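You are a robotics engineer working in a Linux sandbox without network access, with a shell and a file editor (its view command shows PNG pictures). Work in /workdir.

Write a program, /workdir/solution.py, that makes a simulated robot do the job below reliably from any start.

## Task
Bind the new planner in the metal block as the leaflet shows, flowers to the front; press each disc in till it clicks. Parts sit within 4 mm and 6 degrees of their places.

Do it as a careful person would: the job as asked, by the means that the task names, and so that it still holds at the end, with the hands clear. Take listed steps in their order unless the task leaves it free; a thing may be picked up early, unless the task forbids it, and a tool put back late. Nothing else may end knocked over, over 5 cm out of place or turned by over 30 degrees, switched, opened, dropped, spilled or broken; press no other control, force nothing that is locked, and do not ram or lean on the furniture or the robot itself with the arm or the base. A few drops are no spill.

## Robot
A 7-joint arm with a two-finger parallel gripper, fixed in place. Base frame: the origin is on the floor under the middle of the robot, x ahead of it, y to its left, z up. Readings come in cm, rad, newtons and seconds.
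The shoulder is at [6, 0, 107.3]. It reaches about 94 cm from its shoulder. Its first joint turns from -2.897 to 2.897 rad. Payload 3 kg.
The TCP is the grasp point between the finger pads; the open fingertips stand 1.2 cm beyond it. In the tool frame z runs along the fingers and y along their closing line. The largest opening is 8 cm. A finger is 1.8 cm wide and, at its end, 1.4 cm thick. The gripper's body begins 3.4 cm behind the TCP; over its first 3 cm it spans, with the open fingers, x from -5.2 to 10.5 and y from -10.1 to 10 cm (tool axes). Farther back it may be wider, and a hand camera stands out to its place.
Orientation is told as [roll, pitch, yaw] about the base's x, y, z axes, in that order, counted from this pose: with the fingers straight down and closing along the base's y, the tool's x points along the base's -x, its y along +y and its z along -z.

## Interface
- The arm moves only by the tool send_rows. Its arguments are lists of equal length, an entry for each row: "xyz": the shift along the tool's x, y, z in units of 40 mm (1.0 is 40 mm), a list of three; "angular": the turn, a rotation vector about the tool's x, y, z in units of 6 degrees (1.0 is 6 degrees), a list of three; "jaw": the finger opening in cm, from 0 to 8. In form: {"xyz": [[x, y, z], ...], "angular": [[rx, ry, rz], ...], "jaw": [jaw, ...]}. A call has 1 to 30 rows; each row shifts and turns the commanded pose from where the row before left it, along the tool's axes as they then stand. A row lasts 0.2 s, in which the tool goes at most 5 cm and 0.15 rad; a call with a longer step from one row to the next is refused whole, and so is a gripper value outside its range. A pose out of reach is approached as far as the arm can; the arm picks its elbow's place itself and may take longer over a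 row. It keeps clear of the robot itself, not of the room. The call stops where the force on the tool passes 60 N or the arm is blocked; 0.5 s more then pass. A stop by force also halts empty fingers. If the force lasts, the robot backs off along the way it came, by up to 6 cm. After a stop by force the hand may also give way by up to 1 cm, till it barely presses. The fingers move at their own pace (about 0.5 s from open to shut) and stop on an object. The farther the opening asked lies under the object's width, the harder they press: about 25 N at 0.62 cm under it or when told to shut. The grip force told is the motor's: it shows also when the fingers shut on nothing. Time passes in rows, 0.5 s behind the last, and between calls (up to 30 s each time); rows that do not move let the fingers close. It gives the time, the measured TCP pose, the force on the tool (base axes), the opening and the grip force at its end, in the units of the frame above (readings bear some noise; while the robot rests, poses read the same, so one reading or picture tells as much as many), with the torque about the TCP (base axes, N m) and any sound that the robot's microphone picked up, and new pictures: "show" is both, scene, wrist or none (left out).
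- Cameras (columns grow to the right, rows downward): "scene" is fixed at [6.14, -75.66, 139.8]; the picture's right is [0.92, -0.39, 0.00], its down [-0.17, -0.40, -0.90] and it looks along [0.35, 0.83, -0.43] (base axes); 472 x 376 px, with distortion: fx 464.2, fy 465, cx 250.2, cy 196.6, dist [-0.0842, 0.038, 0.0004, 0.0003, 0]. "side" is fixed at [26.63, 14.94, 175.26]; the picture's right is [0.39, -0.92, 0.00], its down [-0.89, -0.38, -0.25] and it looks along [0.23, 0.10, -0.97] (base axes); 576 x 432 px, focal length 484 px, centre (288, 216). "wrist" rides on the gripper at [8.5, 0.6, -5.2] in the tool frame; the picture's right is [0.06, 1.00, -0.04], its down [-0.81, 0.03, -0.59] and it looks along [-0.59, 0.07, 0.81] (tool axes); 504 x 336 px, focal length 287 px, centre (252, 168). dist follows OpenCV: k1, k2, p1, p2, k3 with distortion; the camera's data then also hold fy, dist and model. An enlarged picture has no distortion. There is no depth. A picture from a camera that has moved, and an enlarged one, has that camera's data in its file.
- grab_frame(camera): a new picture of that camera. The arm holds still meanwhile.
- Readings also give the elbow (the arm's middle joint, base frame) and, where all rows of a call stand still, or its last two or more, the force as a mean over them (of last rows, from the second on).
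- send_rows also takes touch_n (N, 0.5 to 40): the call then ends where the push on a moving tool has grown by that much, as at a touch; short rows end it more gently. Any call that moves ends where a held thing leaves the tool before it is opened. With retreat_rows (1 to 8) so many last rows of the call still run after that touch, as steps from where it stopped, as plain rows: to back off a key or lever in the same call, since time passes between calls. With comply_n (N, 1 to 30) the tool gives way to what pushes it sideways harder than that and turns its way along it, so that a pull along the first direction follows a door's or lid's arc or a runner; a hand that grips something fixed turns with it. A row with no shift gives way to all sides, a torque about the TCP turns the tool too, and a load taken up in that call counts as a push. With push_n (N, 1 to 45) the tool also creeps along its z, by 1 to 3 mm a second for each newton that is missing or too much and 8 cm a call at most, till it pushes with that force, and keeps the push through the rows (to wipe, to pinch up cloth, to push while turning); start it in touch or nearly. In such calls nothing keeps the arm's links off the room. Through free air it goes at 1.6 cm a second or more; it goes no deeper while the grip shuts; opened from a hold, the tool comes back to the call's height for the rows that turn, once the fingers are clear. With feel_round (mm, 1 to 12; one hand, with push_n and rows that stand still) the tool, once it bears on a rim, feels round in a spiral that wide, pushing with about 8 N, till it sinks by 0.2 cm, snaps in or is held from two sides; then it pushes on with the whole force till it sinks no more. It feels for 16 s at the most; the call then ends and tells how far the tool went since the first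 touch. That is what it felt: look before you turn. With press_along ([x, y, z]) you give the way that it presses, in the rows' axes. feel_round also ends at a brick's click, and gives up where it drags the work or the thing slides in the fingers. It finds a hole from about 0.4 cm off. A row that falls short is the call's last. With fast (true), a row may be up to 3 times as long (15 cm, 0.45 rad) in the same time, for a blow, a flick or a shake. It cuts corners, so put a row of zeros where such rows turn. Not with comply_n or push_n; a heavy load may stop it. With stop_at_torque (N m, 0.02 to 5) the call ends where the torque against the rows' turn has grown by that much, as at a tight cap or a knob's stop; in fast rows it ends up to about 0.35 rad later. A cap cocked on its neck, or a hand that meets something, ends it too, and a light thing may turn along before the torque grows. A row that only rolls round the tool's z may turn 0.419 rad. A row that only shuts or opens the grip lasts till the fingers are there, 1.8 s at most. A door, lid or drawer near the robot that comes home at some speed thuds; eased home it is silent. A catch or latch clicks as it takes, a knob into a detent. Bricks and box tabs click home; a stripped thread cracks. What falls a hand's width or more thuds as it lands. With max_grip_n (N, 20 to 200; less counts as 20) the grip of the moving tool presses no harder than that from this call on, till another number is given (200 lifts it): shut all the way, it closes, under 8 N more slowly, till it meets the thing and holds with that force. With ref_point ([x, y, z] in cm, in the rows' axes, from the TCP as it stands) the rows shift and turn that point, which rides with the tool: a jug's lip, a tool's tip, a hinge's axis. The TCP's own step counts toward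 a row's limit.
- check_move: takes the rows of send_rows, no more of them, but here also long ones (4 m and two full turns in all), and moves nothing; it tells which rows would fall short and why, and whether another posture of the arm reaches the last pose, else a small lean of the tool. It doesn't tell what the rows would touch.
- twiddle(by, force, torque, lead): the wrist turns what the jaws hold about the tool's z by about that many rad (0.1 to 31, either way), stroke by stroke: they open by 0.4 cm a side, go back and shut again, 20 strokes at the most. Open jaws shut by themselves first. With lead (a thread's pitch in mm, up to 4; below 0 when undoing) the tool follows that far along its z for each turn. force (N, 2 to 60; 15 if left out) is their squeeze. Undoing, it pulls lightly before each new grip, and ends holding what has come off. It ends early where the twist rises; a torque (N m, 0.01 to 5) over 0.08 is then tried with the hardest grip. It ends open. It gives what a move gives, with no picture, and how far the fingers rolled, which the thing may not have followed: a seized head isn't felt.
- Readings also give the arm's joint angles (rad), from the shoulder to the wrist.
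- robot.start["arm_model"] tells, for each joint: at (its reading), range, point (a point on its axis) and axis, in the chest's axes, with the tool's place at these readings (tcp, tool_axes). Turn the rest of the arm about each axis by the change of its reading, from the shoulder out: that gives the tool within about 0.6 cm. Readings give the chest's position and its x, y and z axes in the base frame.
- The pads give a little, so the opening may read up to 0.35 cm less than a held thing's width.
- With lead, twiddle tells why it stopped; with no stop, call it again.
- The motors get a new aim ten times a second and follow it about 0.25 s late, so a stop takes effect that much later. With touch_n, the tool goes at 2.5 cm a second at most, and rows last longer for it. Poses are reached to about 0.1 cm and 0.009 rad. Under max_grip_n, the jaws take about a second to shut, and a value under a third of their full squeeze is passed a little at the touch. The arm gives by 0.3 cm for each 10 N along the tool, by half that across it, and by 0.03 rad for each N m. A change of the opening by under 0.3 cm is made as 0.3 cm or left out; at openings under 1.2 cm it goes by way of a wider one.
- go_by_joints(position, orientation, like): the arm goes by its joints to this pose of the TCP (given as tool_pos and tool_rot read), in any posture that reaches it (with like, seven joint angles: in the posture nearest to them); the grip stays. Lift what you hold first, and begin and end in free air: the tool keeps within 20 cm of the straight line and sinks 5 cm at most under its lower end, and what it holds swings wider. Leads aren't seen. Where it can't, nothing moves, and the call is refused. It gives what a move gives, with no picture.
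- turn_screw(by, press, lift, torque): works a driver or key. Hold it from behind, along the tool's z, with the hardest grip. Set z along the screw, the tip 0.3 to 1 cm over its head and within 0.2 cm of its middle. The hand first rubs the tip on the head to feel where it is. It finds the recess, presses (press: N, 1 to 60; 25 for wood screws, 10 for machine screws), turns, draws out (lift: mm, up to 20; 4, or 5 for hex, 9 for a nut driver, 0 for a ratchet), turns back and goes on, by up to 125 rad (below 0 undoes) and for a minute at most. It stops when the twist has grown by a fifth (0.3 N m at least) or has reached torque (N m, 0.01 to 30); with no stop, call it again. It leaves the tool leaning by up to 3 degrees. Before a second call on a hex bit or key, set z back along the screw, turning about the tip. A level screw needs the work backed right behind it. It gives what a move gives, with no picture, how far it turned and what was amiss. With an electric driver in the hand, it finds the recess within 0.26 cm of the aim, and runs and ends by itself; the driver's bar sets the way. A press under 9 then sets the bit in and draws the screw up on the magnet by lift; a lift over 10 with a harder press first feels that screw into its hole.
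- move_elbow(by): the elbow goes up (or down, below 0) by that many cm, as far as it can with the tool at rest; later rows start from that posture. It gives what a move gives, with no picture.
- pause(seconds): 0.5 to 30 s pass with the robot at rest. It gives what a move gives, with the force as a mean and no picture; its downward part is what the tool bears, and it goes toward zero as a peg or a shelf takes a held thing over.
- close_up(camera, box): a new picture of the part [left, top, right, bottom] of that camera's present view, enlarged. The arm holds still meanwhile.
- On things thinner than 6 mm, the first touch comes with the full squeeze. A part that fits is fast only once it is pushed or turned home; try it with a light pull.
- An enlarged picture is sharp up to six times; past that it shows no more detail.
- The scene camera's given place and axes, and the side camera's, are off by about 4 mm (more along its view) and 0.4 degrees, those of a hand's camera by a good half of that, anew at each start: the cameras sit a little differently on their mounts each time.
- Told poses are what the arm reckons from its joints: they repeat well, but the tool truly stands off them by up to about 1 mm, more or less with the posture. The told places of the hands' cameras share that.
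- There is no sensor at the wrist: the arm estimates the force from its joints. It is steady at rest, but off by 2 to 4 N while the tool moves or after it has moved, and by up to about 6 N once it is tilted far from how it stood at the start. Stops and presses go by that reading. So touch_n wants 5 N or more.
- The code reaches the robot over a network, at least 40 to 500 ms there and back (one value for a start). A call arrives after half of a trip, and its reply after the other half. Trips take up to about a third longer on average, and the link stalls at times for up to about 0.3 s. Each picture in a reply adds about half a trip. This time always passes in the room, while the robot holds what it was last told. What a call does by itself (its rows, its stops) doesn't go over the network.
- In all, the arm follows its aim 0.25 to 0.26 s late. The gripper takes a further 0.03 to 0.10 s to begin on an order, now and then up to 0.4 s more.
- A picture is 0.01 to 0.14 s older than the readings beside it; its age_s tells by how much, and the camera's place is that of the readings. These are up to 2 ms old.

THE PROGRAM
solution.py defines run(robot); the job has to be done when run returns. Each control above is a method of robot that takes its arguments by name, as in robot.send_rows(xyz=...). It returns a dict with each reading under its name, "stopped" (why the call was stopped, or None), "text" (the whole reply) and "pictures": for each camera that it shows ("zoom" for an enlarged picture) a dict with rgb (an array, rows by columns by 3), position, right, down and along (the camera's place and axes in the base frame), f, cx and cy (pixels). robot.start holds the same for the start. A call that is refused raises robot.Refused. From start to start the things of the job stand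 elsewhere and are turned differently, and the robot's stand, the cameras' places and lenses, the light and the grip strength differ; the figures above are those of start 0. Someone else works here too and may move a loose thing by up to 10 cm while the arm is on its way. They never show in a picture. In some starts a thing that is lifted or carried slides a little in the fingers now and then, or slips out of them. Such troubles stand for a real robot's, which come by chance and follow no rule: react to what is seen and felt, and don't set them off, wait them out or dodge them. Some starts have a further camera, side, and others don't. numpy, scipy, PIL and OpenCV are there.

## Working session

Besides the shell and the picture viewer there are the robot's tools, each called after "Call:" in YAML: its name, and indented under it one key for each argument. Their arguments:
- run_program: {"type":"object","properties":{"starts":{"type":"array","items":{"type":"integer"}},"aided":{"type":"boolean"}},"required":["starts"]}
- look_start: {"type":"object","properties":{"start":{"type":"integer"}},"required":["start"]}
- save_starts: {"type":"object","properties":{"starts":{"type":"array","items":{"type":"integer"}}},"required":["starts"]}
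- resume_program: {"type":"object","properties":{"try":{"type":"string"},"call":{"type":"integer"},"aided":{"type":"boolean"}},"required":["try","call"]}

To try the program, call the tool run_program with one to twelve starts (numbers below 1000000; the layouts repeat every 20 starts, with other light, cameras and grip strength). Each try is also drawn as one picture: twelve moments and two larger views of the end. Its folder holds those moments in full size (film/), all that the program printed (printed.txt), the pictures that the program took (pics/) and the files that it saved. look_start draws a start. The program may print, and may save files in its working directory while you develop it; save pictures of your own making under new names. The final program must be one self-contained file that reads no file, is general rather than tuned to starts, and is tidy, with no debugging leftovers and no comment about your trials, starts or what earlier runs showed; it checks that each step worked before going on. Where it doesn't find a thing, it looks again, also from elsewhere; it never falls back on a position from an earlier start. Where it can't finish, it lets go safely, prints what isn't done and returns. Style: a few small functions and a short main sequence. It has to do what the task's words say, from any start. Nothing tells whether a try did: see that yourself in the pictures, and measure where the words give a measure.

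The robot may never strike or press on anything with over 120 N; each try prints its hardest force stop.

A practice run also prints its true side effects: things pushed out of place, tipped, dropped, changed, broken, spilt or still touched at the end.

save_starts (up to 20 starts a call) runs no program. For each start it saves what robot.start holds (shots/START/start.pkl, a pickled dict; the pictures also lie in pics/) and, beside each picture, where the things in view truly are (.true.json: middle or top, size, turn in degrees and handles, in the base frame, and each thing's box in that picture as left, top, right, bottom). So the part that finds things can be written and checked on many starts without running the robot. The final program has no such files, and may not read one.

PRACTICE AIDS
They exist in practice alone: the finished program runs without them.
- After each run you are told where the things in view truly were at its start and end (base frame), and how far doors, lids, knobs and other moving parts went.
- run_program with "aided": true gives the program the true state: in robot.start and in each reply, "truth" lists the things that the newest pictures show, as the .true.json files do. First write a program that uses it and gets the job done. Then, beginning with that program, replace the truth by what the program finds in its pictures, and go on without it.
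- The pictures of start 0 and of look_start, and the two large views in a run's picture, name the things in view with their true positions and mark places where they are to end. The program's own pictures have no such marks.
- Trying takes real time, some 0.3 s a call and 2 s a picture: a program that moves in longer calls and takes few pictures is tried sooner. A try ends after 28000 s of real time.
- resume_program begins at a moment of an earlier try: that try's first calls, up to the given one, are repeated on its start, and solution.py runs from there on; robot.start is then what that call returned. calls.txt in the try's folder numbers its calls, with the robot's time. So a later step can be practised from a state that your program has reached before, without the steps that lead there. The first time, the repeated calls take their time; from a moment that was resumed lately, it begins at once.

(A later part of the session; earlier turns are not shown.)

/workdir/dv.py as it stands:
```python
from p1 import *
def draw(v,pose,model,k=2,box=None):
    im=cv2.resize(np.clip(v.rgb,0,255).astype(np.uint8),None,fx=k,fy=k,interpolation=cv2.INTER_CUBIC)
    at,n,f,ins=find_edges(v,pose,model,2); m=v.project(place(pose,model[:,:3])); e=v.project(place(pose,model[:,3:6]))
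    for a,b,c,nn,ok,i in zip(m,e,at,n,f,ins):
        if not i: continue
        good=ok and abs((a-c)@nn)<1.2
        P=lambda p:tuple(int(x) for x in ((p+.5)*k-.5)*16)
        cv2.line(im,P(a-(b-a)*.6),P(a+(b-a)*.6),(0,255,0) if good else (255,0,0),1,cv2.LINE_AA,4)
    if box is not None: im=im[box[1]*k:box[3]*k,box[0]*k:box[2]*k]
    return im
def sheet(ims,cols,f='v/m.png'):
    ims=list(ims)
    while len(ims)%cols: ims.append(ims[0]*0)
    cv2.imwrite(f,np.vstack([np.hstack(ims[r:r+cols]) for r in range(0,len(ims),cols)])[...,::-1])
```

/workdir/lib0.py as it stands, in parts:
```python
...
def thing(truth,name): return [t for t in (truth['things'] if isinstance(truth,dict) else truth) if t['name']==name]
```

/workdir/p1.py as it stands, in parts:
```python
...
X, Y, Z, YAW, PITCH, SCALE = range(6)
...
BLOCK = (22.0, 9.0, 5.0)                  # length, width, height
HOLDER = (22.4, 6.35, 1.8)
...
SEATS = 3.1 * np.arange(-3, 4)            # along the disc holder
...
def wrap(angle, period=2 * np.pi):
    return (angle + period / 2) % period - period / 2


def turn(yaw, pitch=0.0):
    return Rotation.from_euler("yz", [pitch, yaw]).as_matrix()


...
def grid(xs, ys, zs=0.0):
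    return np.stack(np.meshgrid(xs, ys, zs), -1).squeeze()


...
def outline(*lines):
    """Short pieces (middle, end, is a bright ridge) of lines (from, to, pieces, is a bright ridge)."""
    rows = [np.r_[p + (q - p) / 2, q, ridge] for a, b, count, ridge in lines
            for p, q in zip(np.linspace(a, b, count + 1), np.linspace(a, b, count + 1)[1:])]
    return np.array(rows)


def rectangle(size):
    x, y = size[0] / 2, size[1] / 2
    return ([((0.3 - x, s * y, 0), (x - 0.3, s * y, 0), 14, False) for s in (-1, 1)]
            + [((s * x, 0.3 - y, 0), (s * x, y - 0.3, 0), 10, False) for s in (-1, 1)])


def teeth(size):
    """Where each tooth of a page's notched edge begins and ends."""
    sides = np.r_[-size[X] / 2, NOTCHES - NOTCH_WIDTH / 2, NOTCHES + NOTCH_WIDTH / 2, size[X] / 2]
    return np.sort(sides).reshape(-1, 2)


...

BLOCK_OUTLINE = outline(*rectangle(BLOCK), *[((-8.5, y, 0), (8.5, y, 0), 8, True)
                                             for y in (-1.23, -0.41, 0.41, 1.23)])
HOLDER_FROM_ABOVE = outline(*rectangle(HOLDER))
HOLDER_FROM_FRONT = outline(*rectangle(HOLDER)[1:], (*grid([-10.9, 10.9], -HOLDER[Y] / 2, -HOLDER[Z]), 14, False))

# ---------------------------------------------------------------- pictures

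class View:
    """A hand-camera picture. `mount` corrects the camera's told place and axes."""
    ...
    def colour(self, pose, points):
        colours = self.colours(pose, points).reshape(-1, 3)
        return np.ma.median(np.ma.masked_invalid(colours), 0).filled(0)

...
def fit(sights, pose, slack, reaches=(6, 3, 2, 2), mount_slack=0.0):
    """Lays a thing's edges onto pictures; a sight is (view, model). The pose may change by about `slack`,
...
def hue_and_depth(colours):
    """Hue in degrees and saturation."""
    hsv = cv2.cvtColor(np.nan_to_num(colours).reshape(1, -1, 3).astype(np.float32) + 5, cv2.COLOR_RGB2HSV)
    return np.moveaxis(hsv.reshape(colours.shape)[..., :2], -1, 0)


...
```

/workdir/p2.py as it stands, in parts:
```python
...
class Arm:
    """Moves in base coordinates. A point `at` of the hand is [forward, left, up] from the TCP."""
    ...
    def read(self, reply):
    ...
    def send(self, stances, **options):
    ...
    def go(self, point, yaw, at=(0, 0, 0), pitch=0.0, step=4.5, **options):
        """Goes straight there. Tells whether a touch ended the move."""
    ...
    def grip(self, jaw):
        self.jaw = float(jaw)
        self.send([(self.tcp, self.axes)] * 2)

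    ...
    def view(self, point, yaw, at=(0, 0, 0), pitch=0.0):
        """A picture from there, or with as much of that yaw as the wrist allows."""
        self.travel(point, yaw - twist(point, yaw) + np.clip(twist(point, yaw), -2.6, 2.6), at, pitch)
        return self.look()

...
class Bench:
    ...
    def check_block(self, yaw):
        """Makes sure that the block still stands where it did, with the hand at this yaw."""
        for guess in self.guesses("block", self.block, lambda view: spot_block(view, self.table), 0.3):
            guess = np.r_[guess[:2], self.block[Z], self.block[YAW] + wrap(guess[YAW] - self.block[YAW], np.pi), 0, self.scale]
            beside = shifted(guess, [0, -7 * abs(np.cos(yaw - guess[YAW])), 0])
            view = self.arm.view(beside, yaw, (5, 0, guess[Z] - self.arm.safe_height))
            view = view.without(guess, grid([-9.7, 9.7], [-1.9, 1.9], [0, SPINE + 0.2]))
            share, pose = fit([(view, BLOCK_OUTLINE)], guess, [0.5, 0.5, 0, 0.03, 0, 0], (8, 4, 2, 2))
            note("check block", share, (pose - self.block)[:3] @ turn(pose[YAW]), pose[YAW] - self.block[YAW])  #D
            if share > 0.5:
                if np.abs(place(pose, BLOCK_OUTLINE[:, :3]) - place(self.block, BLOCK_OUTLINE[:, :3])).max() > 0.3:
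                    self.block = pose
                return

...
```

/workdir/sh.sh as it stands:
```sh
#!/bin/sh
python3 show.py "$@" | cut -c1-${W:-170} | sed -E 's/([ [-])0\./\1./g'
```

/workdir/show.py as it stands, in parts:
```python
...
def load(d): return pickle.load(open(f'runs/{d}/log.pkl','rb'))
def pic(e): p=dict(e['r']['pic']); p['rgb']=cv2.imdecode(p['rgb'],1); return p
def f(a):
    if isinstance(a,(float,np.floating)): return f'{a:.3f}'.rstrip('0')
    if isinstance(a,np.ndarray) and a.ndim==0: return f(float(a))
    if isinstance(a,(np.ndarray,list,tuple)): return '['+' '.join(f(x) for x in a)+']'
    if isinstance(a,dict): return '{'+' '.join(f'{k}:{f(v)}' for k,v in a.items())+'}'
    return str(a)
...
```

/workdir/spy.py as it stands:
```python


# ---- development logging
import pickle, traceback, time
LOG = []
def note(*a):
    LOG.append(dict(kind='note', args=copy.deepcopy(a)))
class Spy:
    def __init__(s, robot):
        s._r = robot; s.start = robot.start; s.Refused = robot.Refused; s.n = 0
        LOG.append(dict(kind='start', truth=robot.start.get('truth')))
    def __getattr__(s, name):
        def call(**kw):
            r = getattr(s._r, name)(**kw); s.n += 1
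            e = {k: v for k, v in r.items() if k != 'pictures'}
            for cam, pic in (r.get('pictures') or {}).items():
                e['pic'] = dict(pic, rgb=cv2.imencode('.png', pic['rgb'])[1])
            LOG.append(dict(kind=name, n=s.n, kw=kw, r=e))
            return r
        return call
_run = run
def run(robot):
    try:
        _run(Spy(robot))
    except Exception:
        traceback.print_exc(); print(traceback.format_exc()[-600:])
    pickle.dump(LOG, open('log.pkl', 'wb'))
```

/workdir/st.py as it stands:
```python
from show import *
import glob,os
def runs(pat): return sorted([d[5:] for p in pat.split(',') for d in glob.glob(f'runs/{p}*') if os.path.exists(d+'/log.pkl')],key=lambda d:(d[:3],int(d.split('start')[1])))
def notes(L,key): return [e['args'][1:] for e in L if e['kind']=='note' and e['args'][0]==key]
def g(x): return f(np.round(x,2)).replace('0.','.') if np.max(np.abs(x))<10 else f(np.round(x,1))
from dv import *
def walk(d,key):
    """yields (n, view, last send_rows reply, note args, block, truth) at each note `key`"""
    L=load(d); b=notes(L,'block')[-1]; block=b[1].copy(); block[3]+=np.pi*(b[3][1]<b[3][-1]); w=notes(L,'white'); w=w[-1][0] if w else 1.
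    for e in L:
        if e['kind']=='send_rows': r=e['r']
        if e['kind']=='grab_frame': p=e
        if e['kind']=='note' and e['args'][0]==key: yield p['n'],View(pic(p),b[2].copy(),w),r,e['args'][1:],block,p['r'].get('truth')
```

```bash
cd /workdir && python3 - <<'EOF' 2>&1 | grep -v Warn | grep -v "im=cv2"
from st import *
ims=[]
for d in runs('012'):
    o=d
    for n,v,r,a,b,T in walk(d,'check block'):
        o+=f" {g(a[0])}{g(a[1][:2])}"
        if (a[0]<.7 or np.abs(a[1]).max()>.2) and np.abs(a[1]).max()<5 and len(ims)<7:
            ims.append(cv2.putText(draw(v,b,BLOCK_OUTLINE[:48],1),f'{d}:{n}',(3,14),0,.5,(255,0,0),1))
    print(o)
L=load('012_start6'); P=[e for e in L if e['kind']=='grab_frame']
for n,v,r,a,b,T in walk('012_start6','holder'): print(n,f(a))
ims.append(draw(View(pic(P[-3]),v.mount),a[1],HOLDER_FROM_ABOVE,1)); ims.append(draw(v,a[1],HOLDER_FROM_FRONT,1))
sheet(ims,3)
EOF
./sh.sh 012_start10 295 320 full | grep -v grab| cut -c1-110; ./sh.sh 012_start16 | grep "passed" | cut -c1-200
```

```text
012_start1 .65[-.02 .15] .7[-.02 .24]
012_start6 1.[-.17 .1] 1.[-.13 .09] 1.[-.17 .08] 1.[-.09 .11] 1.[.11 .03] 1.[.01 .14] 1.[.02 .08]
012_start7 .92[-.06 .91]
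012_start10 .7[-.1 .15] .65[-.03 -.08] .75[-.03 -.2] .7[-.07 .02] 1.[.04 .01] 1.[.04 -.02] 1.[.02 -.03] 1.[.01 -.02] 1.[.02 -.03] 1.[.01 -.04] 1.[-. -.] 1.[.01 -.03]
012_start11 .96[-.1 .69]
012_start12 1.[-.09 .03] 1.[.01 .02] 1.[-.03 -.03] 1.[-.04 -.05] 1.[.04 -.07] 1.[.03 -.01] 1.[.06 -.03] 1.[.07 .02] 1.[.04 -.02] 1.[.05 -.06] 1.[.03 -.05] 1.[.08 -.01]
012_start13 .5[. .35] .6[.19 -.01] .3[-. .28] .3[-.22 .6] .1[-4.4 -16.3]
012_start16 .75[-.01 -.05] .8[-.02 -.02] .75[.02 -.02] .8[.11 -.06] .89[.01 .01] 1.[.05 .05] 1.[.04 .05] 1.[.02 .02] 1.[.05 .05] 1.[.05 .02] 1.[.04 .03] 1.[.03 .02]
232 [0.833 [65.822 -31.806 75.131 4.656 0. 0.979]]
257 [0.833 [65.842 -31.733 75.088 4.657 0. 0.979]]
288 [0.771 [65.879 -31.568 75.058 4.661 0. 0.979]]
295   > 441.8 [48.32, 48.29, 90.69] [-.005, -.002, 1.698] F [2.2, .0, 6.0] w .36 []
296   > 442.7 [48.31, 48.31, 90.7] [-.004, -.002, 1.698] F [1.7, .7, 3.0] w .36 []
297   > 444.0 [48.29, 48.22, 90.59] [-.003, .007, 1.698] F [1.8, -2.1, 1.3] w .92 []
298   > 445.3 [48.41, 48.24, 93.48] [.005, -.002, 1.689] F [1.3, -3.2, -.1] w .92 []
299   > 446.3 [48.35, 48.33, 96.01] [-.004, -.002, 1.7] F [1.1, -3.8, .6] w .92 []
300 DISC gold 2.54
301   > 447.9 [48.25, 48.43, 103.5] [.004, .004, 1.7] F [1.4, -1.6, 1.4] w .92 []
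302   > 450.9 [71.06, 33.96, 105.4] [.059, .19, .372] F [1.2, -2.1, 1.3] w 7.99 []
304   > 452.4 [69.2, 34.85, 103.42] [-.005, .003, .36] F [1.4, -1.0, 2.9] w 7.99 []
305   > 453.7 [69.14, 35.0, 93.48] [.002, -.007, .368] F [3.1, -1.9, 2.0] w 7.99 []
306 holder .75 [72.844 36.374 76.405 5.078 . 1.042]
306 seats [-3.1 .]
307   > 455.5 [71.66, 39.45, 85.67] [.0, .005, .367] F [2.7, -2.1, .6] w 1.72 []
308 pre disc .875
309   > 457.1 [71.65, 39.46, 81.31] [.002, .002, .368] F [1.3, -.8, -.5] w 1.72 []
310   > 458.9 [71.76, 39.27, 79.14] [.002, .002, .368] F [.8, -2.7, 1.8] w 1.72 []
311   > 459.9 [71.72, 39.38, 79.09] [.0, -.005, .36] F [-.5, -2.1, .8] w 1.72 []
311 settled [-.022 .022 -.054] .006
312   > 461.2 [71.68, 39.41, 79.06] [.0, -.004, .36] F [-.6, -2.0, .3] w .59 []
313   > 462.4 [71.68, 39.41, 79.06] [.0, -.004, .36] F [-.6, -2.1, .4] w .36 []
315   > 464.2 [71.67, 39.38, 82.04] [.002, .003, .368] F [2.5, -1.0, .2] w .36 []
316   > 466.0 [71.54, 39.44, 103.51] [-.004, .0, .37] F [.2, -3.0, .9] w .36 []
317   > 469.0 [51.71, 43.71, 103.44] [.002, .002, 1.695] F [2.0, -2.4, 3.3] w .36 []
318 check block 1. [.011 -.025 .] -.002
319   > 470.5 [53.59, 48.96, 103.53] [.0, -.002, 1.693] F [2.6, -2.6, 1.9] w .36 []
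320   > 472.0 [53.54, 49.04, 93.67] [.0, -.004, 1.693] F [2.5, -.7, 1.1] w .36 []
```

View /workdir/v/m.png

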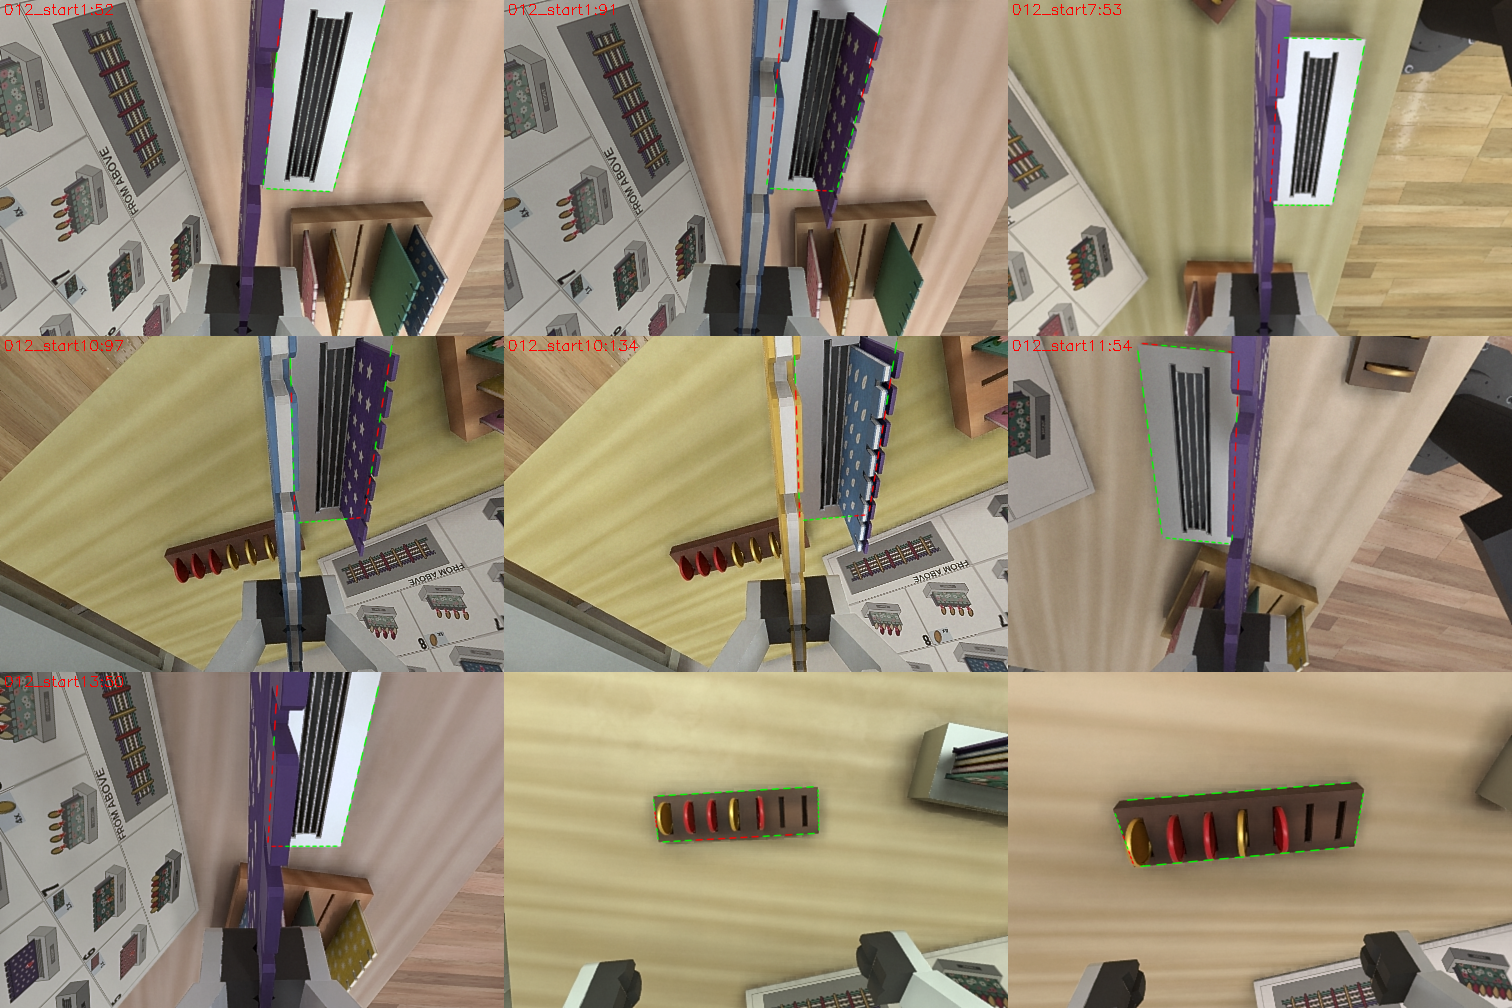

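```bash
cd /workdir && python3 - <<'EOF'
s=open('p1.py').read()
a=s.index('def rectangle('); b=s.index('def teeth(')
s=s[:a]+'''def box_lines(size, eye=(0, 0)):
    """A box's four sides as they stand out against the table: at its top, or at its foot where they face the eye."""
    x, y, height = size[X] / 2, size[Y] / 2, size[Z]
    return ([(*grid([0.3 - x, x - 0.3], s * y, -height * (s * eye[Y] > y)), 14, False) for s in (-1, 1)]
            + [(*grid(s * x, [0.3 - y, y - 0.3], -height * (s * eye[X] > x)), 10, False) for s in (-1, 1)])


def silhouette(view, pose, size):
    return view, outline(*box_lines(size, (view.position - pose[:3]) @ turn(pose[YAW])))


'''+s[b:]
s=s.replace('*rectangle(BLOCK)','*box_lines(BLOCK)')
a=s.index('HOLDER_FROM_ABOVE ='); b=s.index('\n\n# ---------------------------------------------------------------- pictures')
s=s[:a]+s[b:]
open('p1.py','w').write(s)
EOF
cat > t8.py <<'EOF'
from st import *
from lib0 import thing
a=np.radians(np.arange(-50,51,10)); R=[]
for d in runs(sys.argv[1]):
    L=load(d); P=[e for e in L if e['kind']=='grab_frame']; w=notes(L,'white')[-1][0]; o=d
    for n,v2,r,args,b,T in walk(d,'holder'):
        v1=View(pic([p for p in P if p['n']<n][-1]),v2.mount,w)
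        sh,h=fit([silhouette(v,args[1],HOLDER) for v in (v1,v2)],args[1],[1,1,.3,.05,0,0]); 
        D=[(np.array(t['centre'])-h[:3])@turn(h[3]) for t in thing(T,'binding disc')]; D=[x for x in D if abs(x[1])<1 and abs(x[2]-.9)<1]
        if D: o+=f" {g(sh)}{g(np.mean([[wrap(x[0],3.1*h[5]),x[1],x[2]-.9*h[5]] for x in D],0))}"
        for x in SEATS:
            occ=any(abs(q[0]-x*h[5])<1 for q in D); row=[occ]
            for v in (v1,v2):
                wood=v.colour(h,grid(SEATS,-2.7)); C=v.colour(h,np.c_[a*0+x,2.15*np.sin(a-.7*(v is v2)),.9+2.15*np.cos(a-.7*(v is v2))]); hue,dep=hue_and_depth(C)
                row+=[wrap(hue,360),dep,C[0]/wood[0],(C[0]-C[1:].min())/wood[0]]
            R.append(row)
    if len(o)>12: print(o)
R=np.array(R,float); occ=R[:,0]>0; gold=R[:,5]>17
for name,m in (('gold',occ&gold),('red',occ&~gold),('empty',~occ)): print(name,m.sum(),R[m,1:].min(0).round(2),R[m,1:].max(0).round(2))
EOF
python3 t8.py 012; ./sh.sh 012_start10 | grep -n "seats"; W=250 ./sh.sh 012_start16 | grep "limit" | head -3
```

```text
012_start6 .83[.1 -.07 -.11] .83[.11 -.22 -.07] .77[.15 -.22 -.08]
012_start10 1.[.02 -.2 -.15] 1.[.01 -.2 -.17] 1.[.03 -.18 -.16] 1.[.02 -.19 -.15] 1.[.03 -.18 -.19] 1.[.02 -.2 -.17] 1.[.06 -.2 -.16] 1.[.04 -.21 -.17]
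012_start12 1.[-.02 .01 -.02] 1.[-.02 -. -.03] 1.[-.02 .1 -.02] 1.[-.03 .07 -.04] 1.[-.04 .05 -.03] .92[-.03 .15 -.07] 1.[-. .12 -.02]
012_start16 .81[-.03 .08 -.05] .98[-.01 .16 .05] .94[-.03 .29 .] .98[-.03 .24 -.01] .98[-.01 .23 .03] 1.[.03 .29 .] 1.[-. .24 .05]
gold 40 [34.4   0.48  0.68  0.66 30.66  0.53  0.89  0.66] [44.12  0.92  2.18  1.32 44.91  0.86  2.46  1.59]
red 66 [-10.18   0.6    1.05   0.88 -10.43   0.67   1.31   1.09] [6.17 0.8  1.99 1.46 4.39 0.86 2.28 1.81]
empty 69 [14.52  0.3   0.37  0.14 12.81  0.35  0.16  0.11] [36.34  0.62  1.24  0.57 35.6   0.74  1.15  0.59]
78:247 seats [-9.3 -6.2 -3.1 .]
87:274 seats [-6.2 -3.1 .]
97:306 seats [-3.1 .]
106:333 seats [-6.2 .]
110:349 seats [.]
119:374 seats [3.1 6.2 9.3]
128:399 seats [6.2 9.3]
137:427 seats [9.3]
420   > 581.8 [56.44, 24.83, 78.12] [-.002, .003, .833] F [-.6, -1.3, .7] w .42 ['stops so far: 1, the hardest at 60 N', 'stopped in row 1: the force on the tool passed its limit at 60 N (the readings are from after the stop); the commanded pos
```

```bash
cd /workdir && python3 - <<'EOF'
from st import *
for d,lo,hi in (('012_start16',418,422),('012_start10',338,343)):
    for e in load(d):
        if e['kind']=='send_rows' and lo<=e['n']<=hi: r=e['r']; print(e['n'],e['kw']['jaw'][-1],r['tool_pos'],r['contact_force'],r['moment'],r['width'],r['grasp_force'],r['stopped'])
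EOF
cat p1.py p2.py > solution.py && cat >> solution.py <<'EOF'
def note(*a): pass
def run(robot):
    arm=Arm(robot); arm.jaw=1.7; p=arm.tcp.copy(); yaw=arm.attitude[Z]; rng=np.random.default_rng(0)
    for mode in ('direct','staged','max20','part'):
        o=[]
        for k in range(40):
            off=np.r_[rng.uniform(-.15,.15,2),rng.uniform(-.4,.3)]
            arm.go(p+arm.axes@off,yaw)
            if mode!='direct': arm.grip(.7)
            if mode=='max20':
                arm.jaw=0; arm.send([(arm.tcp,arm.axes)]*2,max_grip_n=20)
            elif mode=='part': arm.grip(.25)
            else: arm.grip(0)
            r=arm.reply
            if r['stopped'] or k==0: o.append(f"{((arm.tcp-p)@arm.axes).round(2)} w{r['width']} g{r['grasp_force']} {(r['stopped'] or '')[38:50]}")
            arm.jaw=1.5; arm.send([(arm.tcp,arm.axes)],max_grip_n=200)
        print(mode,o)
EOF
```

```text
418 1.7 [56.42, 24.85, 78.07] [0.7, -1.5, 0.5] [0.09, 0.18, -0.13] 1.71 0.0 None
419 0.7 [56.42, 24.85, 78.08] [0.6, -1.4, 0.6] [0.07, 0.17, -0.12] 0.62 0.1 None
420 0.0 [56.44, 24.83, 78.12] [-0.6, -1.3, 0.7] [0.2, -0.01, 0.0] 0.42 4.1 stopped in row 1: the force on the tool passed its limit at 60 N (the readings are from after the stop); the commanded pose is now the measured one
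421 0.0 [56.45, 24.83, 78.12] [-0.4, -1.3, 0.6] [0.21, 0.0, 0.01] 0.35 50.0 None
338 1.7 [70.61, 42.45, 79.08] [1.5, -0.8, 1.2] [0.2, 0.36, 0.01] 1.72 0.0 None
339 1.7 [70.5, 42.32, 79.0] [1.6, -1.7, 0.5] [0.3, 0.47, 0.06] 1.72 0.0 None
340 1.7 [70.53, 42.44, 79.0] [1.3, -1.9, 0.0] [0.34, 0.43, 0.06] 1.72 0.0 None
341 0.7 [70.52, 42.43, 78.99] [2.0, -2.3, 0.7] [0.39, 0.54, 0.11] 0.63 0.1 None
342 0.0 [70.53, 42.43, 78.99] [1.9, -2.2, 0.7] [0.38, 0.54, 0.09] 0.0 45.9 None
343 1.7 [70.53, 42.43, 78.99] [2.0, -2.2, 0.8] [0.4, 0.54, 0.11] 1.72 0.1 None
```

Call:
resume_program:
  try: "010_start9"
  call: 311

```text
start 9: the program ran to its end; ended at 1288 s after 600 calls; force stops 0; side effects: the hand isn't clear of bind disc5; picture: runs/013_start9/film.png
truly, at the start (base frame, cm): binding block middle [70.9, 35.0, 75.6], turned -127.0 degrees; front cover middle [52.0, 65.0, 79.9], turned -78.0 degrees; pink section middle [60.0, 66.7, 79.5], turned 102.0 degrees; yellow section middle [56.1, 65.8, 79.5], turned 102.0 degrees; blue section middle [44.2, 63.3, 79.5], turned 102.0 degrees; back cover middle [48.0, 64.1, 79.9], turned -78.0 degrees; binding disc middle [74.9, 14.3, 75.8], turned -81.0 degrees; binding disc middle [76.9, 1.9, 75.8], turned -81.0 degrees; binding disc middle [75.4, 11.2, 75.8], turned -81.0 degrees; binding disc middle [77.9, -4.3, 75.8], turned -81.0 degrees; binding disc middle [77.4, -1.2, 75.8], turned -82.0 degrees; binding disc middle [75.9, 8.1, 75.8], turned -79.0 degrees; binding disc middle [76.4, 5.0, 75.8], turned -81.0 degrees; disc rack middle [76.5, 5.0, 73.9], turned -81.0 degrees
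truly, at the end (base frame, cm): binding block middle [70.9, 35.0, 75.6], turned -127.0 degrees; front cover middle [69.7, 36.0, 79.9], turned -127.0 degrees; pink section middle [70.3, 35.5, 80.3], turned 53.0 degrees; yellow section middle [70.9, 35.0, 80.3], turned 53.0 degrees; blue section middle [71.6, 34.5, 80.3], turned 53.0 degrees; back cover middle [72.2, 34.1, 79.9], turned -127.0 degrees; binding disc middle [69.4, 33.0, 87.1], turned 53.0 degrees; binding disc middle [77.6, 1.9, 75.7], turned -81.0 degrees; binding disc middle [66.3, 28.9, 87.1], turned 53.0 degrees; binding disc middle [79.1, -8.9, 73.3], turned -67.0 degrees; binding disc middle [72.5, 37.1, 87.1], turned 53.0 degrees; binding disc middle [77.6, 6.3, 75.1], turned -78.0 degrees; binding disc middle [75.6, 41.1, 87.1], turned 53.0 degrees; disc rack middle [77.2, 5.0, 73.9], turned -81.0 degrees
direct ['[ 0.06 -0.04 -0.32] w0.43 g45.0 ']
staged ['[-0.05 -0.09  0.31] w0.35 g45.2 ']
max20 ['[-0.1   0.15  0.19] w0.39 g18.9 ']
part ['[ 0.12  0.01 -0.01] w0.39 g19.3 ']
```

```bash
cd /workdir && ls && cat build.sh && wc -l p1.py p2.py spy.py
```

```text
an.py
build.sh
cal.pkl
dev.py
dv.py
e1.py
e2.py
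e3.py
e4.py
e5.py
e6.py
ev.py
fit0.py
keep.py
lib0.py
mont.py
p1.py
p1_old.py
p2.py
pics
pics.py
res.py
runs
sh.sh
shots
show.py
solution.py
spy.py
st.py
start0
t1.py
t2.py
t3.py
t4.py
t5.py
t6.py
t7.py
t8.py
v
#!/bin/sh
# build.sh dev|final
if [ "$1" = final ]; then cat p1.py p2.py | grep -v '#D$' > solution.py; else cat p1.py p2.py spy.py > solution.py; fi
cat p1.py p2.py spy.py > dev.py
python3 -c "import solution"
  310 p1.py
  456 p2.py
   27 spy.py
  793 total
```

```bash
cd /workdir && cat p1.py
```

```text
"""Binds a disc-bound planner: five pages go into the block's slots, seven discs into their notches.

Everything is found with the hand camera. Lengths are in cm. A pose is [x, y, z, yaw, pitch, scale]
of the middle of a thing's top; the sizes below hold at scale 1, and the scale is measured.
"""
import copy

import cv2
import numpy as np
from scipy.ndimage import gaussian_filter1d, maximum_filter1d
from scipy.optimize import least_squares
from scipy.spatial.transform import Rotation

X, Y, Z, YAW, PITCH, SCALE = range(6)
UP = np.array([0.0, 0.0, 1.0])

BLOCK = (22.0, 9.0, 5.0)                  # length, width, height
HOLDER = (22.4, 6.35, 1.8)
COVER = (19.0, 0.3, 12.4)
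SECTION = (17.8, 0.5, 11.7)
DISC = 4.4
SLOTS = (1.55, 0.82, 0.0, -0.82, -1.55)   # across the block, from the back to the front
NOTCHES = 2.54 * np.arange(-3, 4)         # along a page
NOTCH_WIDTH = 0.58
SEATS = 3.1 * np.arange(-3, 4)            # along the disc holder
DISC_RISE = 0.9                           # a seated disc's middle over the holder or the pages
RACK_FLOOR = 0.6                          # a page's foot over the table, in the rack
SPINE = 8.0                               # the seated pages' top over the block
PAGE_HUES = {"back cover": 265, "blue section": 212, "yellow section": 47, "pink section": 345,
             "front cover": 168}


# ---------------------------------------------------------------- geometry

def heading(yaw):
    return np.array([np.cos(yaw), np.sin(yaw), 0.0])


def wrap(angle, period=2 * np.pi):
    return (angle + period / 2) % period - period / 2


def turn(yaw, pitch=0.0):
    return Rotation.from_euler("yz", [pitch, yaw]).as_matrix()


def place(pose, points):
    """Points of a thing, in the base frame."""
    return pose[:3] + pose[SCALE] * np.asarray(points, float) @ turn(pose[YAW], pose[PITCH]).T


def shifted(pose, offset):
    return np.r_[place(pose, offset), pose[YAW:]]


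def grid(xs, ys, zs=0.0):
    return np.stack(np.meshgrid(xs, ys, zs), -1).squeeze()


def page_size(name):
    return COVER if "cover" in name else SECTION


def outline(*lines):
    """Short pieces (middle, end, is a bright ridge) of lines (from, to, pieces, is a bright ridge)."""
    rows = [np.r_[p + (q - p) / 2, q, ridge] for a, b, count, ridge in lines
            for p, q in zip(np.linspace(a, b, count + 1), np.linspace(a, b, count + 1)[1:])]
    return np.array(rows)


def box_lines(size, eye=(0, 0)):
    """A box's four sides as they stand out against the table: at its top, or at its foot where they face the eye."""
    x, y, height = size[X] / 2, size[Y] / 2, size[Z]
    return ([(*grid([0.3 - x, x - 0.3], s * y, -height * (s * eye[Y] > y)), 14, False) for s in (-1, 1)]
            + [(*grid(s * x, [0.3 - y, y - 0.3], -height * (s * eye[X] > x)), 10, False) for s in (-1, 1)])


def silhouette(view, pose, size):
    return view, outline(*box_lines(size, (view.position - pose[:3]) @ turn(pose[YAW])))


def teeth(size):
    """Where each tooth of a page's notched edge begins and ends."""
    sides = np.r_[-size[X] / 2, NOTCHES - NOTCH_WIDTH / 2, NOTCHES + NOTCH_WIDTH / 2, size[X] / 2]
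    return np.sort(sides).reshape(-1, 2)


def page_face(size):
    """The edges of a page that show from its -y side."""
    sides, y = teeth(size).ravel(), size[Y] / 2
    return outline(*[((x, -y, -0.2), (x, -y, -1.1), 1, False) for x in sides[1:-1]],
                   *[((x, -y, -0.2), (x, -y, -3.2), 4, False) for x in sides[[0, -1]]],
                   *[((a + 0.2, y, 0), (b - 0.2, y, 0), 2, False) for a, b in teeth(size)])


def page_top(size):
    """The edges of a page that show from above."""
    y = size[Y] / 2
    return outline(*[((a + 0.2, s, 0), (b - 0.2, s, 0), 2, False) for a, b in teeth(size) for s in (-y, y)],
                   *[((x, -0.7 * y, 0), (x, 0.7 * y, 0), 2, False) for x in teeth(size).ravel()])


BLOCK_OUTLINE = outline(*box_lines(BLOCK), *[((-8.5, y, 0), (8.5, y, 0), 8, True)
                                             for y in (-1.23, -0.41, 0.41, 1.23)])


# ---------------------------------------------------------------- pictures

class View:
    """A hand-camera picture. `mount` corrects the camera's told place and axes."""

    def __init__(self, picture, mount, white=1.0):
        self.rgb = np.ascontiguousarray(picture["rgb"] / white, np.float32)
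        self.position = np.array(picture["position"], float)
        self.axes = np.column_stack([picture[k] for k in ("right", "down", "along")])
        self.focal = picture["f"]
        self.centre = np.array([picture["cx"], picture["cy"]]) - 0.5
        self.mount = mount

    def project(self, points):
        seen = (points - self.position) @ self.axes - self.mount[:3]
        seen = seen @ Rotation.from_rotvec(self.mount[3:]).as_matrix()
        return seen[..., :2] / np.maximum(seen[..., 2:], 0.1) * self.focal + self.centre

    def altered(self, **changes):
        view = copy.copy(self)
        vars(view).update(changes)
        return view

    def without(self, pose, corners):
        """This view with a box blanked out."""
        hull = cv2.convexHull(self.project(place(pose, corners.reshape(-1, 3))).astype(np.int32))
        return self.altered(rgb=cv2.fillConvexPoly(self.rgb.copy(), hull, (np.nan,) * 3))

    def pixels(self, where):
        """Colours at picture coordinates; NaN outside the picture."""
        flat = where.reshape(len(where), -1, 2).astype(np.float32)
        colours = cv2.remap(self.rgb, flat, None, cv2.INTER_LINEAR, borderValue=(np.nan,) * 3)
        return colours.reshape(where.shape[:-1] + (3,))

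    def colours(self, pose, points):
        return self.pixels(self.project(place(pose, points)))

    def colour(self, pose, points):
        colours = self.colours(pose, points).reshape(-1, 3)
        return np.ma.median(np.ma.masked_invalid(colours), 0).filled(0)

    def frame(self, height, yaw=0.0):
        """The level pose at this height that the camera looks at."""
        along = self.axes[:, 2]
        return np.r_[self.position + along * (height - self.position[Z]) / along[Z], yaw, 0, 1]


def find_edges(view, pose, model, reach):
    """For each piece of the model: the sharpest edge within `reach` pixels, its normal, and if there is one."""
    middle = view.project(place(pose, model[:, :3]))
    along = view.project(place(pose, model[:, 3:6])) - middle
    normal = along[:, ::-1] * [1, -1] / np.linalg.norm(along, axis=1, keepdims=True)
    steps = np.arange(-reach - 3, reach + 3.1, 0.5)
    profile = view.pixels(middle[:, None, None] + steps[:, None, None] * normal[:, None, None]
                          + np.linspace(-1, 1, 9)[:, None] * along[:, None, None]).mean(2)
    ridge = model[:, 6] > 0
    sharp = np.linalg.norm(gaussian_filter1d(profile, 1.5, axis=1, order=1), axis=2)
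    sharp[ridge] = -3 * gaussian_filter1d(profile[ridge].mean(2), 2.2, axis=1, order=2) * (reach <= 2)
    inside = np.isfinite(profile).all((1, 2))
    sharp = np.nan_to_num(sharp)
    index = sharp[:, 6:-6].argmax(1) + 6
    before, peak, after = (sharp[np.arange(len(index)), index + k] for k in (-1, 0, 1))
    offset = steps[index] + 0.25 * np.clip((before - after) / np.minimum(before - 2 * peak + after, -1e-6), -1, 1)
    found = inside & (peak >= np.maximum(before, after)) & (peak > 1.0)
    return middle + offset[:, None] * normal, normal, found, inside


def fit(sights, pose, slack, reaches=(6, 3, 2, 2), mount_slack=0.0):
    """Lays a thing's edges onto pictures; a sight is (view, model). The pose may change by about `slack`,
    the camera's mount by about `mount_slack`. Returns the least share of edges that agree, and the pose."""
    mount = sights[0][0].mount
    start = np.r_[pose, mount]
    slack = np.r_[slack, np.broadcast_to(mount_slack, 6)]
    spread = np.diag(slack)[:, slack > 0]
    change = np.zeros(spread.shape[1])

    def misses(change):
        state = start + spread @ change
        mount[:] = state[6:]
        return [((view.project(place(state[:6], model[:, :3])) - at) * normal).sum(1)[found]
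                for (view, model), (at, normal, found, _) in zip(sights, edges)]

    for reach in reaches:
        edges = [find_edges(view, pose, model, reach) for view, model in sights]
        soft = max(0.6, reach / 5)
        change = least_squares(lambda c: np.r_[soft * np.arctan(np.concatenate(misses(c)) / soft), 0.5 * c], change).x
        pose = (start + spread @ change)[:6]
    return min(np.sum(abs(miss) < 1.2) / max(inside.sum(), len(inside) / 4)
               for miss, (*_, inside) in zip(misses(change), edges)), pose


def best(scored):
    return max(scored, key=lambda item: item[0], default=(0, None))


def find_bar(view, height, weights, inner, outer):
    """The (contrast, pose) at which a mix of log colours is highest in all inner boxes against all outer
    ones. A box is (x, y, length, width) and stands for its mirror images too."""
    cell, peaks = 0.4, []
    cells = grid(*[np.arange(-55, 55, cell)] * 2)

    def means(plan, boxes):
        for x, y, length, width in boxes:
            mean = cv2.sepFilter2D(plan, -1, *[np.full(n, 1 / n) for n in (int(length / cell) | 1, int(width / cell) | 1)])
            for dx, dy in {(x, y), (-x, y), (x, -y), (-x, -y)}:
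                yield np.roll(mean, (round(dy / cell), round(dx / cell)), (0, 1))

    for yaw in np.radians(np.arange(0, 180, 3)):
        frame = view.frame(height, yaw)
        plan = np.log(view.colours(frame, cells) + 10) @ np.float32(weights)
        contrast = np.nan_to_num(np.min(list(means(plan, inner)), 0) - np.max(list(means(plan, outer)), 0))
        contrast = cv2.GaussianBlur(contrast, (0, 0), 1)
        peaks.append((contrast.max(), shifted(frame, cells.reshape(-1, 3)[contrast.argmax()])))
    return best(peaks)


def spot_block(view, table):
    """Fine dark lines in a plain frame."""
    lines = view.altered(rgb=cv2.morphologyEx(view.rgb, cv2.MORPH_BLACKHAT, np.ones((5, 5))))
    return find_bar(lines, table + BLOCK[Z], (0.33, 0.33, 0.33), [(0, 0, 5, 3), (6.5, 0, 5, 3)],
                    [(0, 3.2, 6, 1), (6.5, 3.2, 6, 1), (10.4, 0, 1, 6)])


def spot_holder(view, table):
    """A dark, reddish bar."""
    return find_bar(view, table + HOLDER[Z], (1, -1.5, -0.5), [(0, 0, 7, 5.4), (7.6, 0, 6, 5.4)],
                    [(0, 5.2, 7, 2), (7.6, 5.2, 6, 2), (13.2, 0, 2, 6)])


def hue_and_depth(colours):
    """Hue in degrees and saturation."""
    hsv = cv2.cvtColor(np.nan_to_num(colours).reshape(1, -1, 3).astype(np.float32) + 5, cv2.COLOR_RGB2HSV)
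    return np.moveaxis(hsv.reshape(colours.shape)[..., :2], -1, 0)


def spot_rack(view, table, block):
    """The (area, pose) of the largest patch of cool colours, the covers', away from the block."""
    frame, cells = view.frame(table + 9), grid(*[np.arange(-55, 55, 0.5)] * 2)
    hue, depth = hue_and_depth(view.without(block, grid([-11, 11], [-3, 3], [0, SPINE + 1])).colours(frame, cells))
    cool = (abs(hue - 215) < 75) & (depth > 0.25)
    area = cv2.GaussianBlur(cool.astype(np.float32), (0, 0), 12)
    return area.max(), shifted(frame, cells.reshape(-1, 3)[area.argmax()])


def notched_edges(view, frame, size, yaws):
    """Poses near `frame` at which the picture looks most like the top of a page: [(score, pose)]."""
    cell, peaks = 0.1, []
    cells = grid(np.arange(-19, 19, cell), np.arange(-17, 17, cell))
    xs = np.arange(-110, 111) * cell
    comb = np.exp(-((xs[:, None] - teeth(size).ravel()) / 0.13) ** 2 / 2).max(1)
    comb = comb / comb.sum() - (comb < 0.1) / np.sum(comb < 0.1)
    for yaw in yaws:
        pose = np.r_[frame[:3], yaw, frame[PITCH:]]
        plan = cv2.GaussianBlur(np.log(view.colours(pose, cells) + 20), (0, 0), 0.7)
        across, along = (np.nan_to_num(np.linalg.norm(g, axis=2)) for g in np.gradient(plan, axis=(0, 1)))
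        cuts = cv2.sepFilter2D((along - across) / (along + across + 0.03), -1, comb, np.full(7, 1 / 7))
        scores = cuts.max(1)
        for row in np.flatnonzero((scores == maximum_filter1d(scores, 31)) & (scores > 0.12)):
            peaks.append((scores[row], shifted(pose, cells[row, cuts[row].argmax()])))
    kept = []
    for score, pose in sorted(peaks, key=lambda peak: -peak[0]):
        if all(abs((pose - other)[:3] @ heading(other[YAW] + np.pi / 2)) > 2.5 for _, other in kept):
            kept.append((score, pose))
    return kept[:7]


def fit_face(view, size, pose):
    return best(fit([(view, page_face(size))], shifted(pose, [0, y, 0]), [0.5, 0.5, 0.05, 0.02, 0, 0], (4, 2, 2))
                for y in (-0.3, 0, 0.3, 0.6))


def page_name(view, size, pose):
    """Which page has the colour of these teeth."""
    hue, depth = hue_and_depth(view.colour(pose, grid(NOTCHES[1:] - 1.27, -size[Y] / 2, [-0.3, -0.6, -0.9])))
    name = min(PAGE_HUES, key=lambda name: abs(wrap(PAGE_HUES[name] - hue, 360)))
    return name if page_size(name) == size and depth > 0.15 else None


def shows_flowers(view, pose):
    hue, depth = hue_and_depth(view.colours(pose, grid(np.arange(-7, 7, 0.2), -COVER[Y] / 2, np.arange(-7, -2, 0.2))))
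    note("flowers", np.mean((abs(hue - PAGE_HUES["front cover"]) > 50)[depth > 0]))  #D
    return np.mean((abs(hue - PAGE_HUES["front cover"]) > 50) & (depth > 0)) > 0.1


def read_rack(view, rack):
    """The poses of the pages in the rack, by name. `rack` is a guess, on the table."""
    found = []
    for size in (COVER, SECTION):
        tops = shifted(rack, [0, 0, RACK_FLOOR + size[Z]])
        for score, guess in notched_edges(view, tops, size, rack[YAW] + np.radians(np.arange(-4, 5))):
            share, pose = fit_face(view, size, guess)
            if share > 0.6 and score + share > 1.0:
                found.append((score + share, page_name(view, size, pose), pose))
                note("page", found[-1][1], score, share, pose)  #D
    return {name: pose for _, name, pose in sorted(found, key=lambda page: page[0]) if name}


def disc_colour(view, pose, least_red):
    """The colour of the disc that stands across this pose, if one does."""
    arc = np.radians(np.arange(-50, 51, 10))
    rim = view.colour(pose, 0.49 * DISC * np.c_[0 * arc, np.sin(arc), np.cos(arc)])
    hue, depth = hue_and_depth(rim)
    if rim[0] > least_red and depth > 0.4:
        return "gold" if wrap(hue, 360) > 17 else "red"
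```

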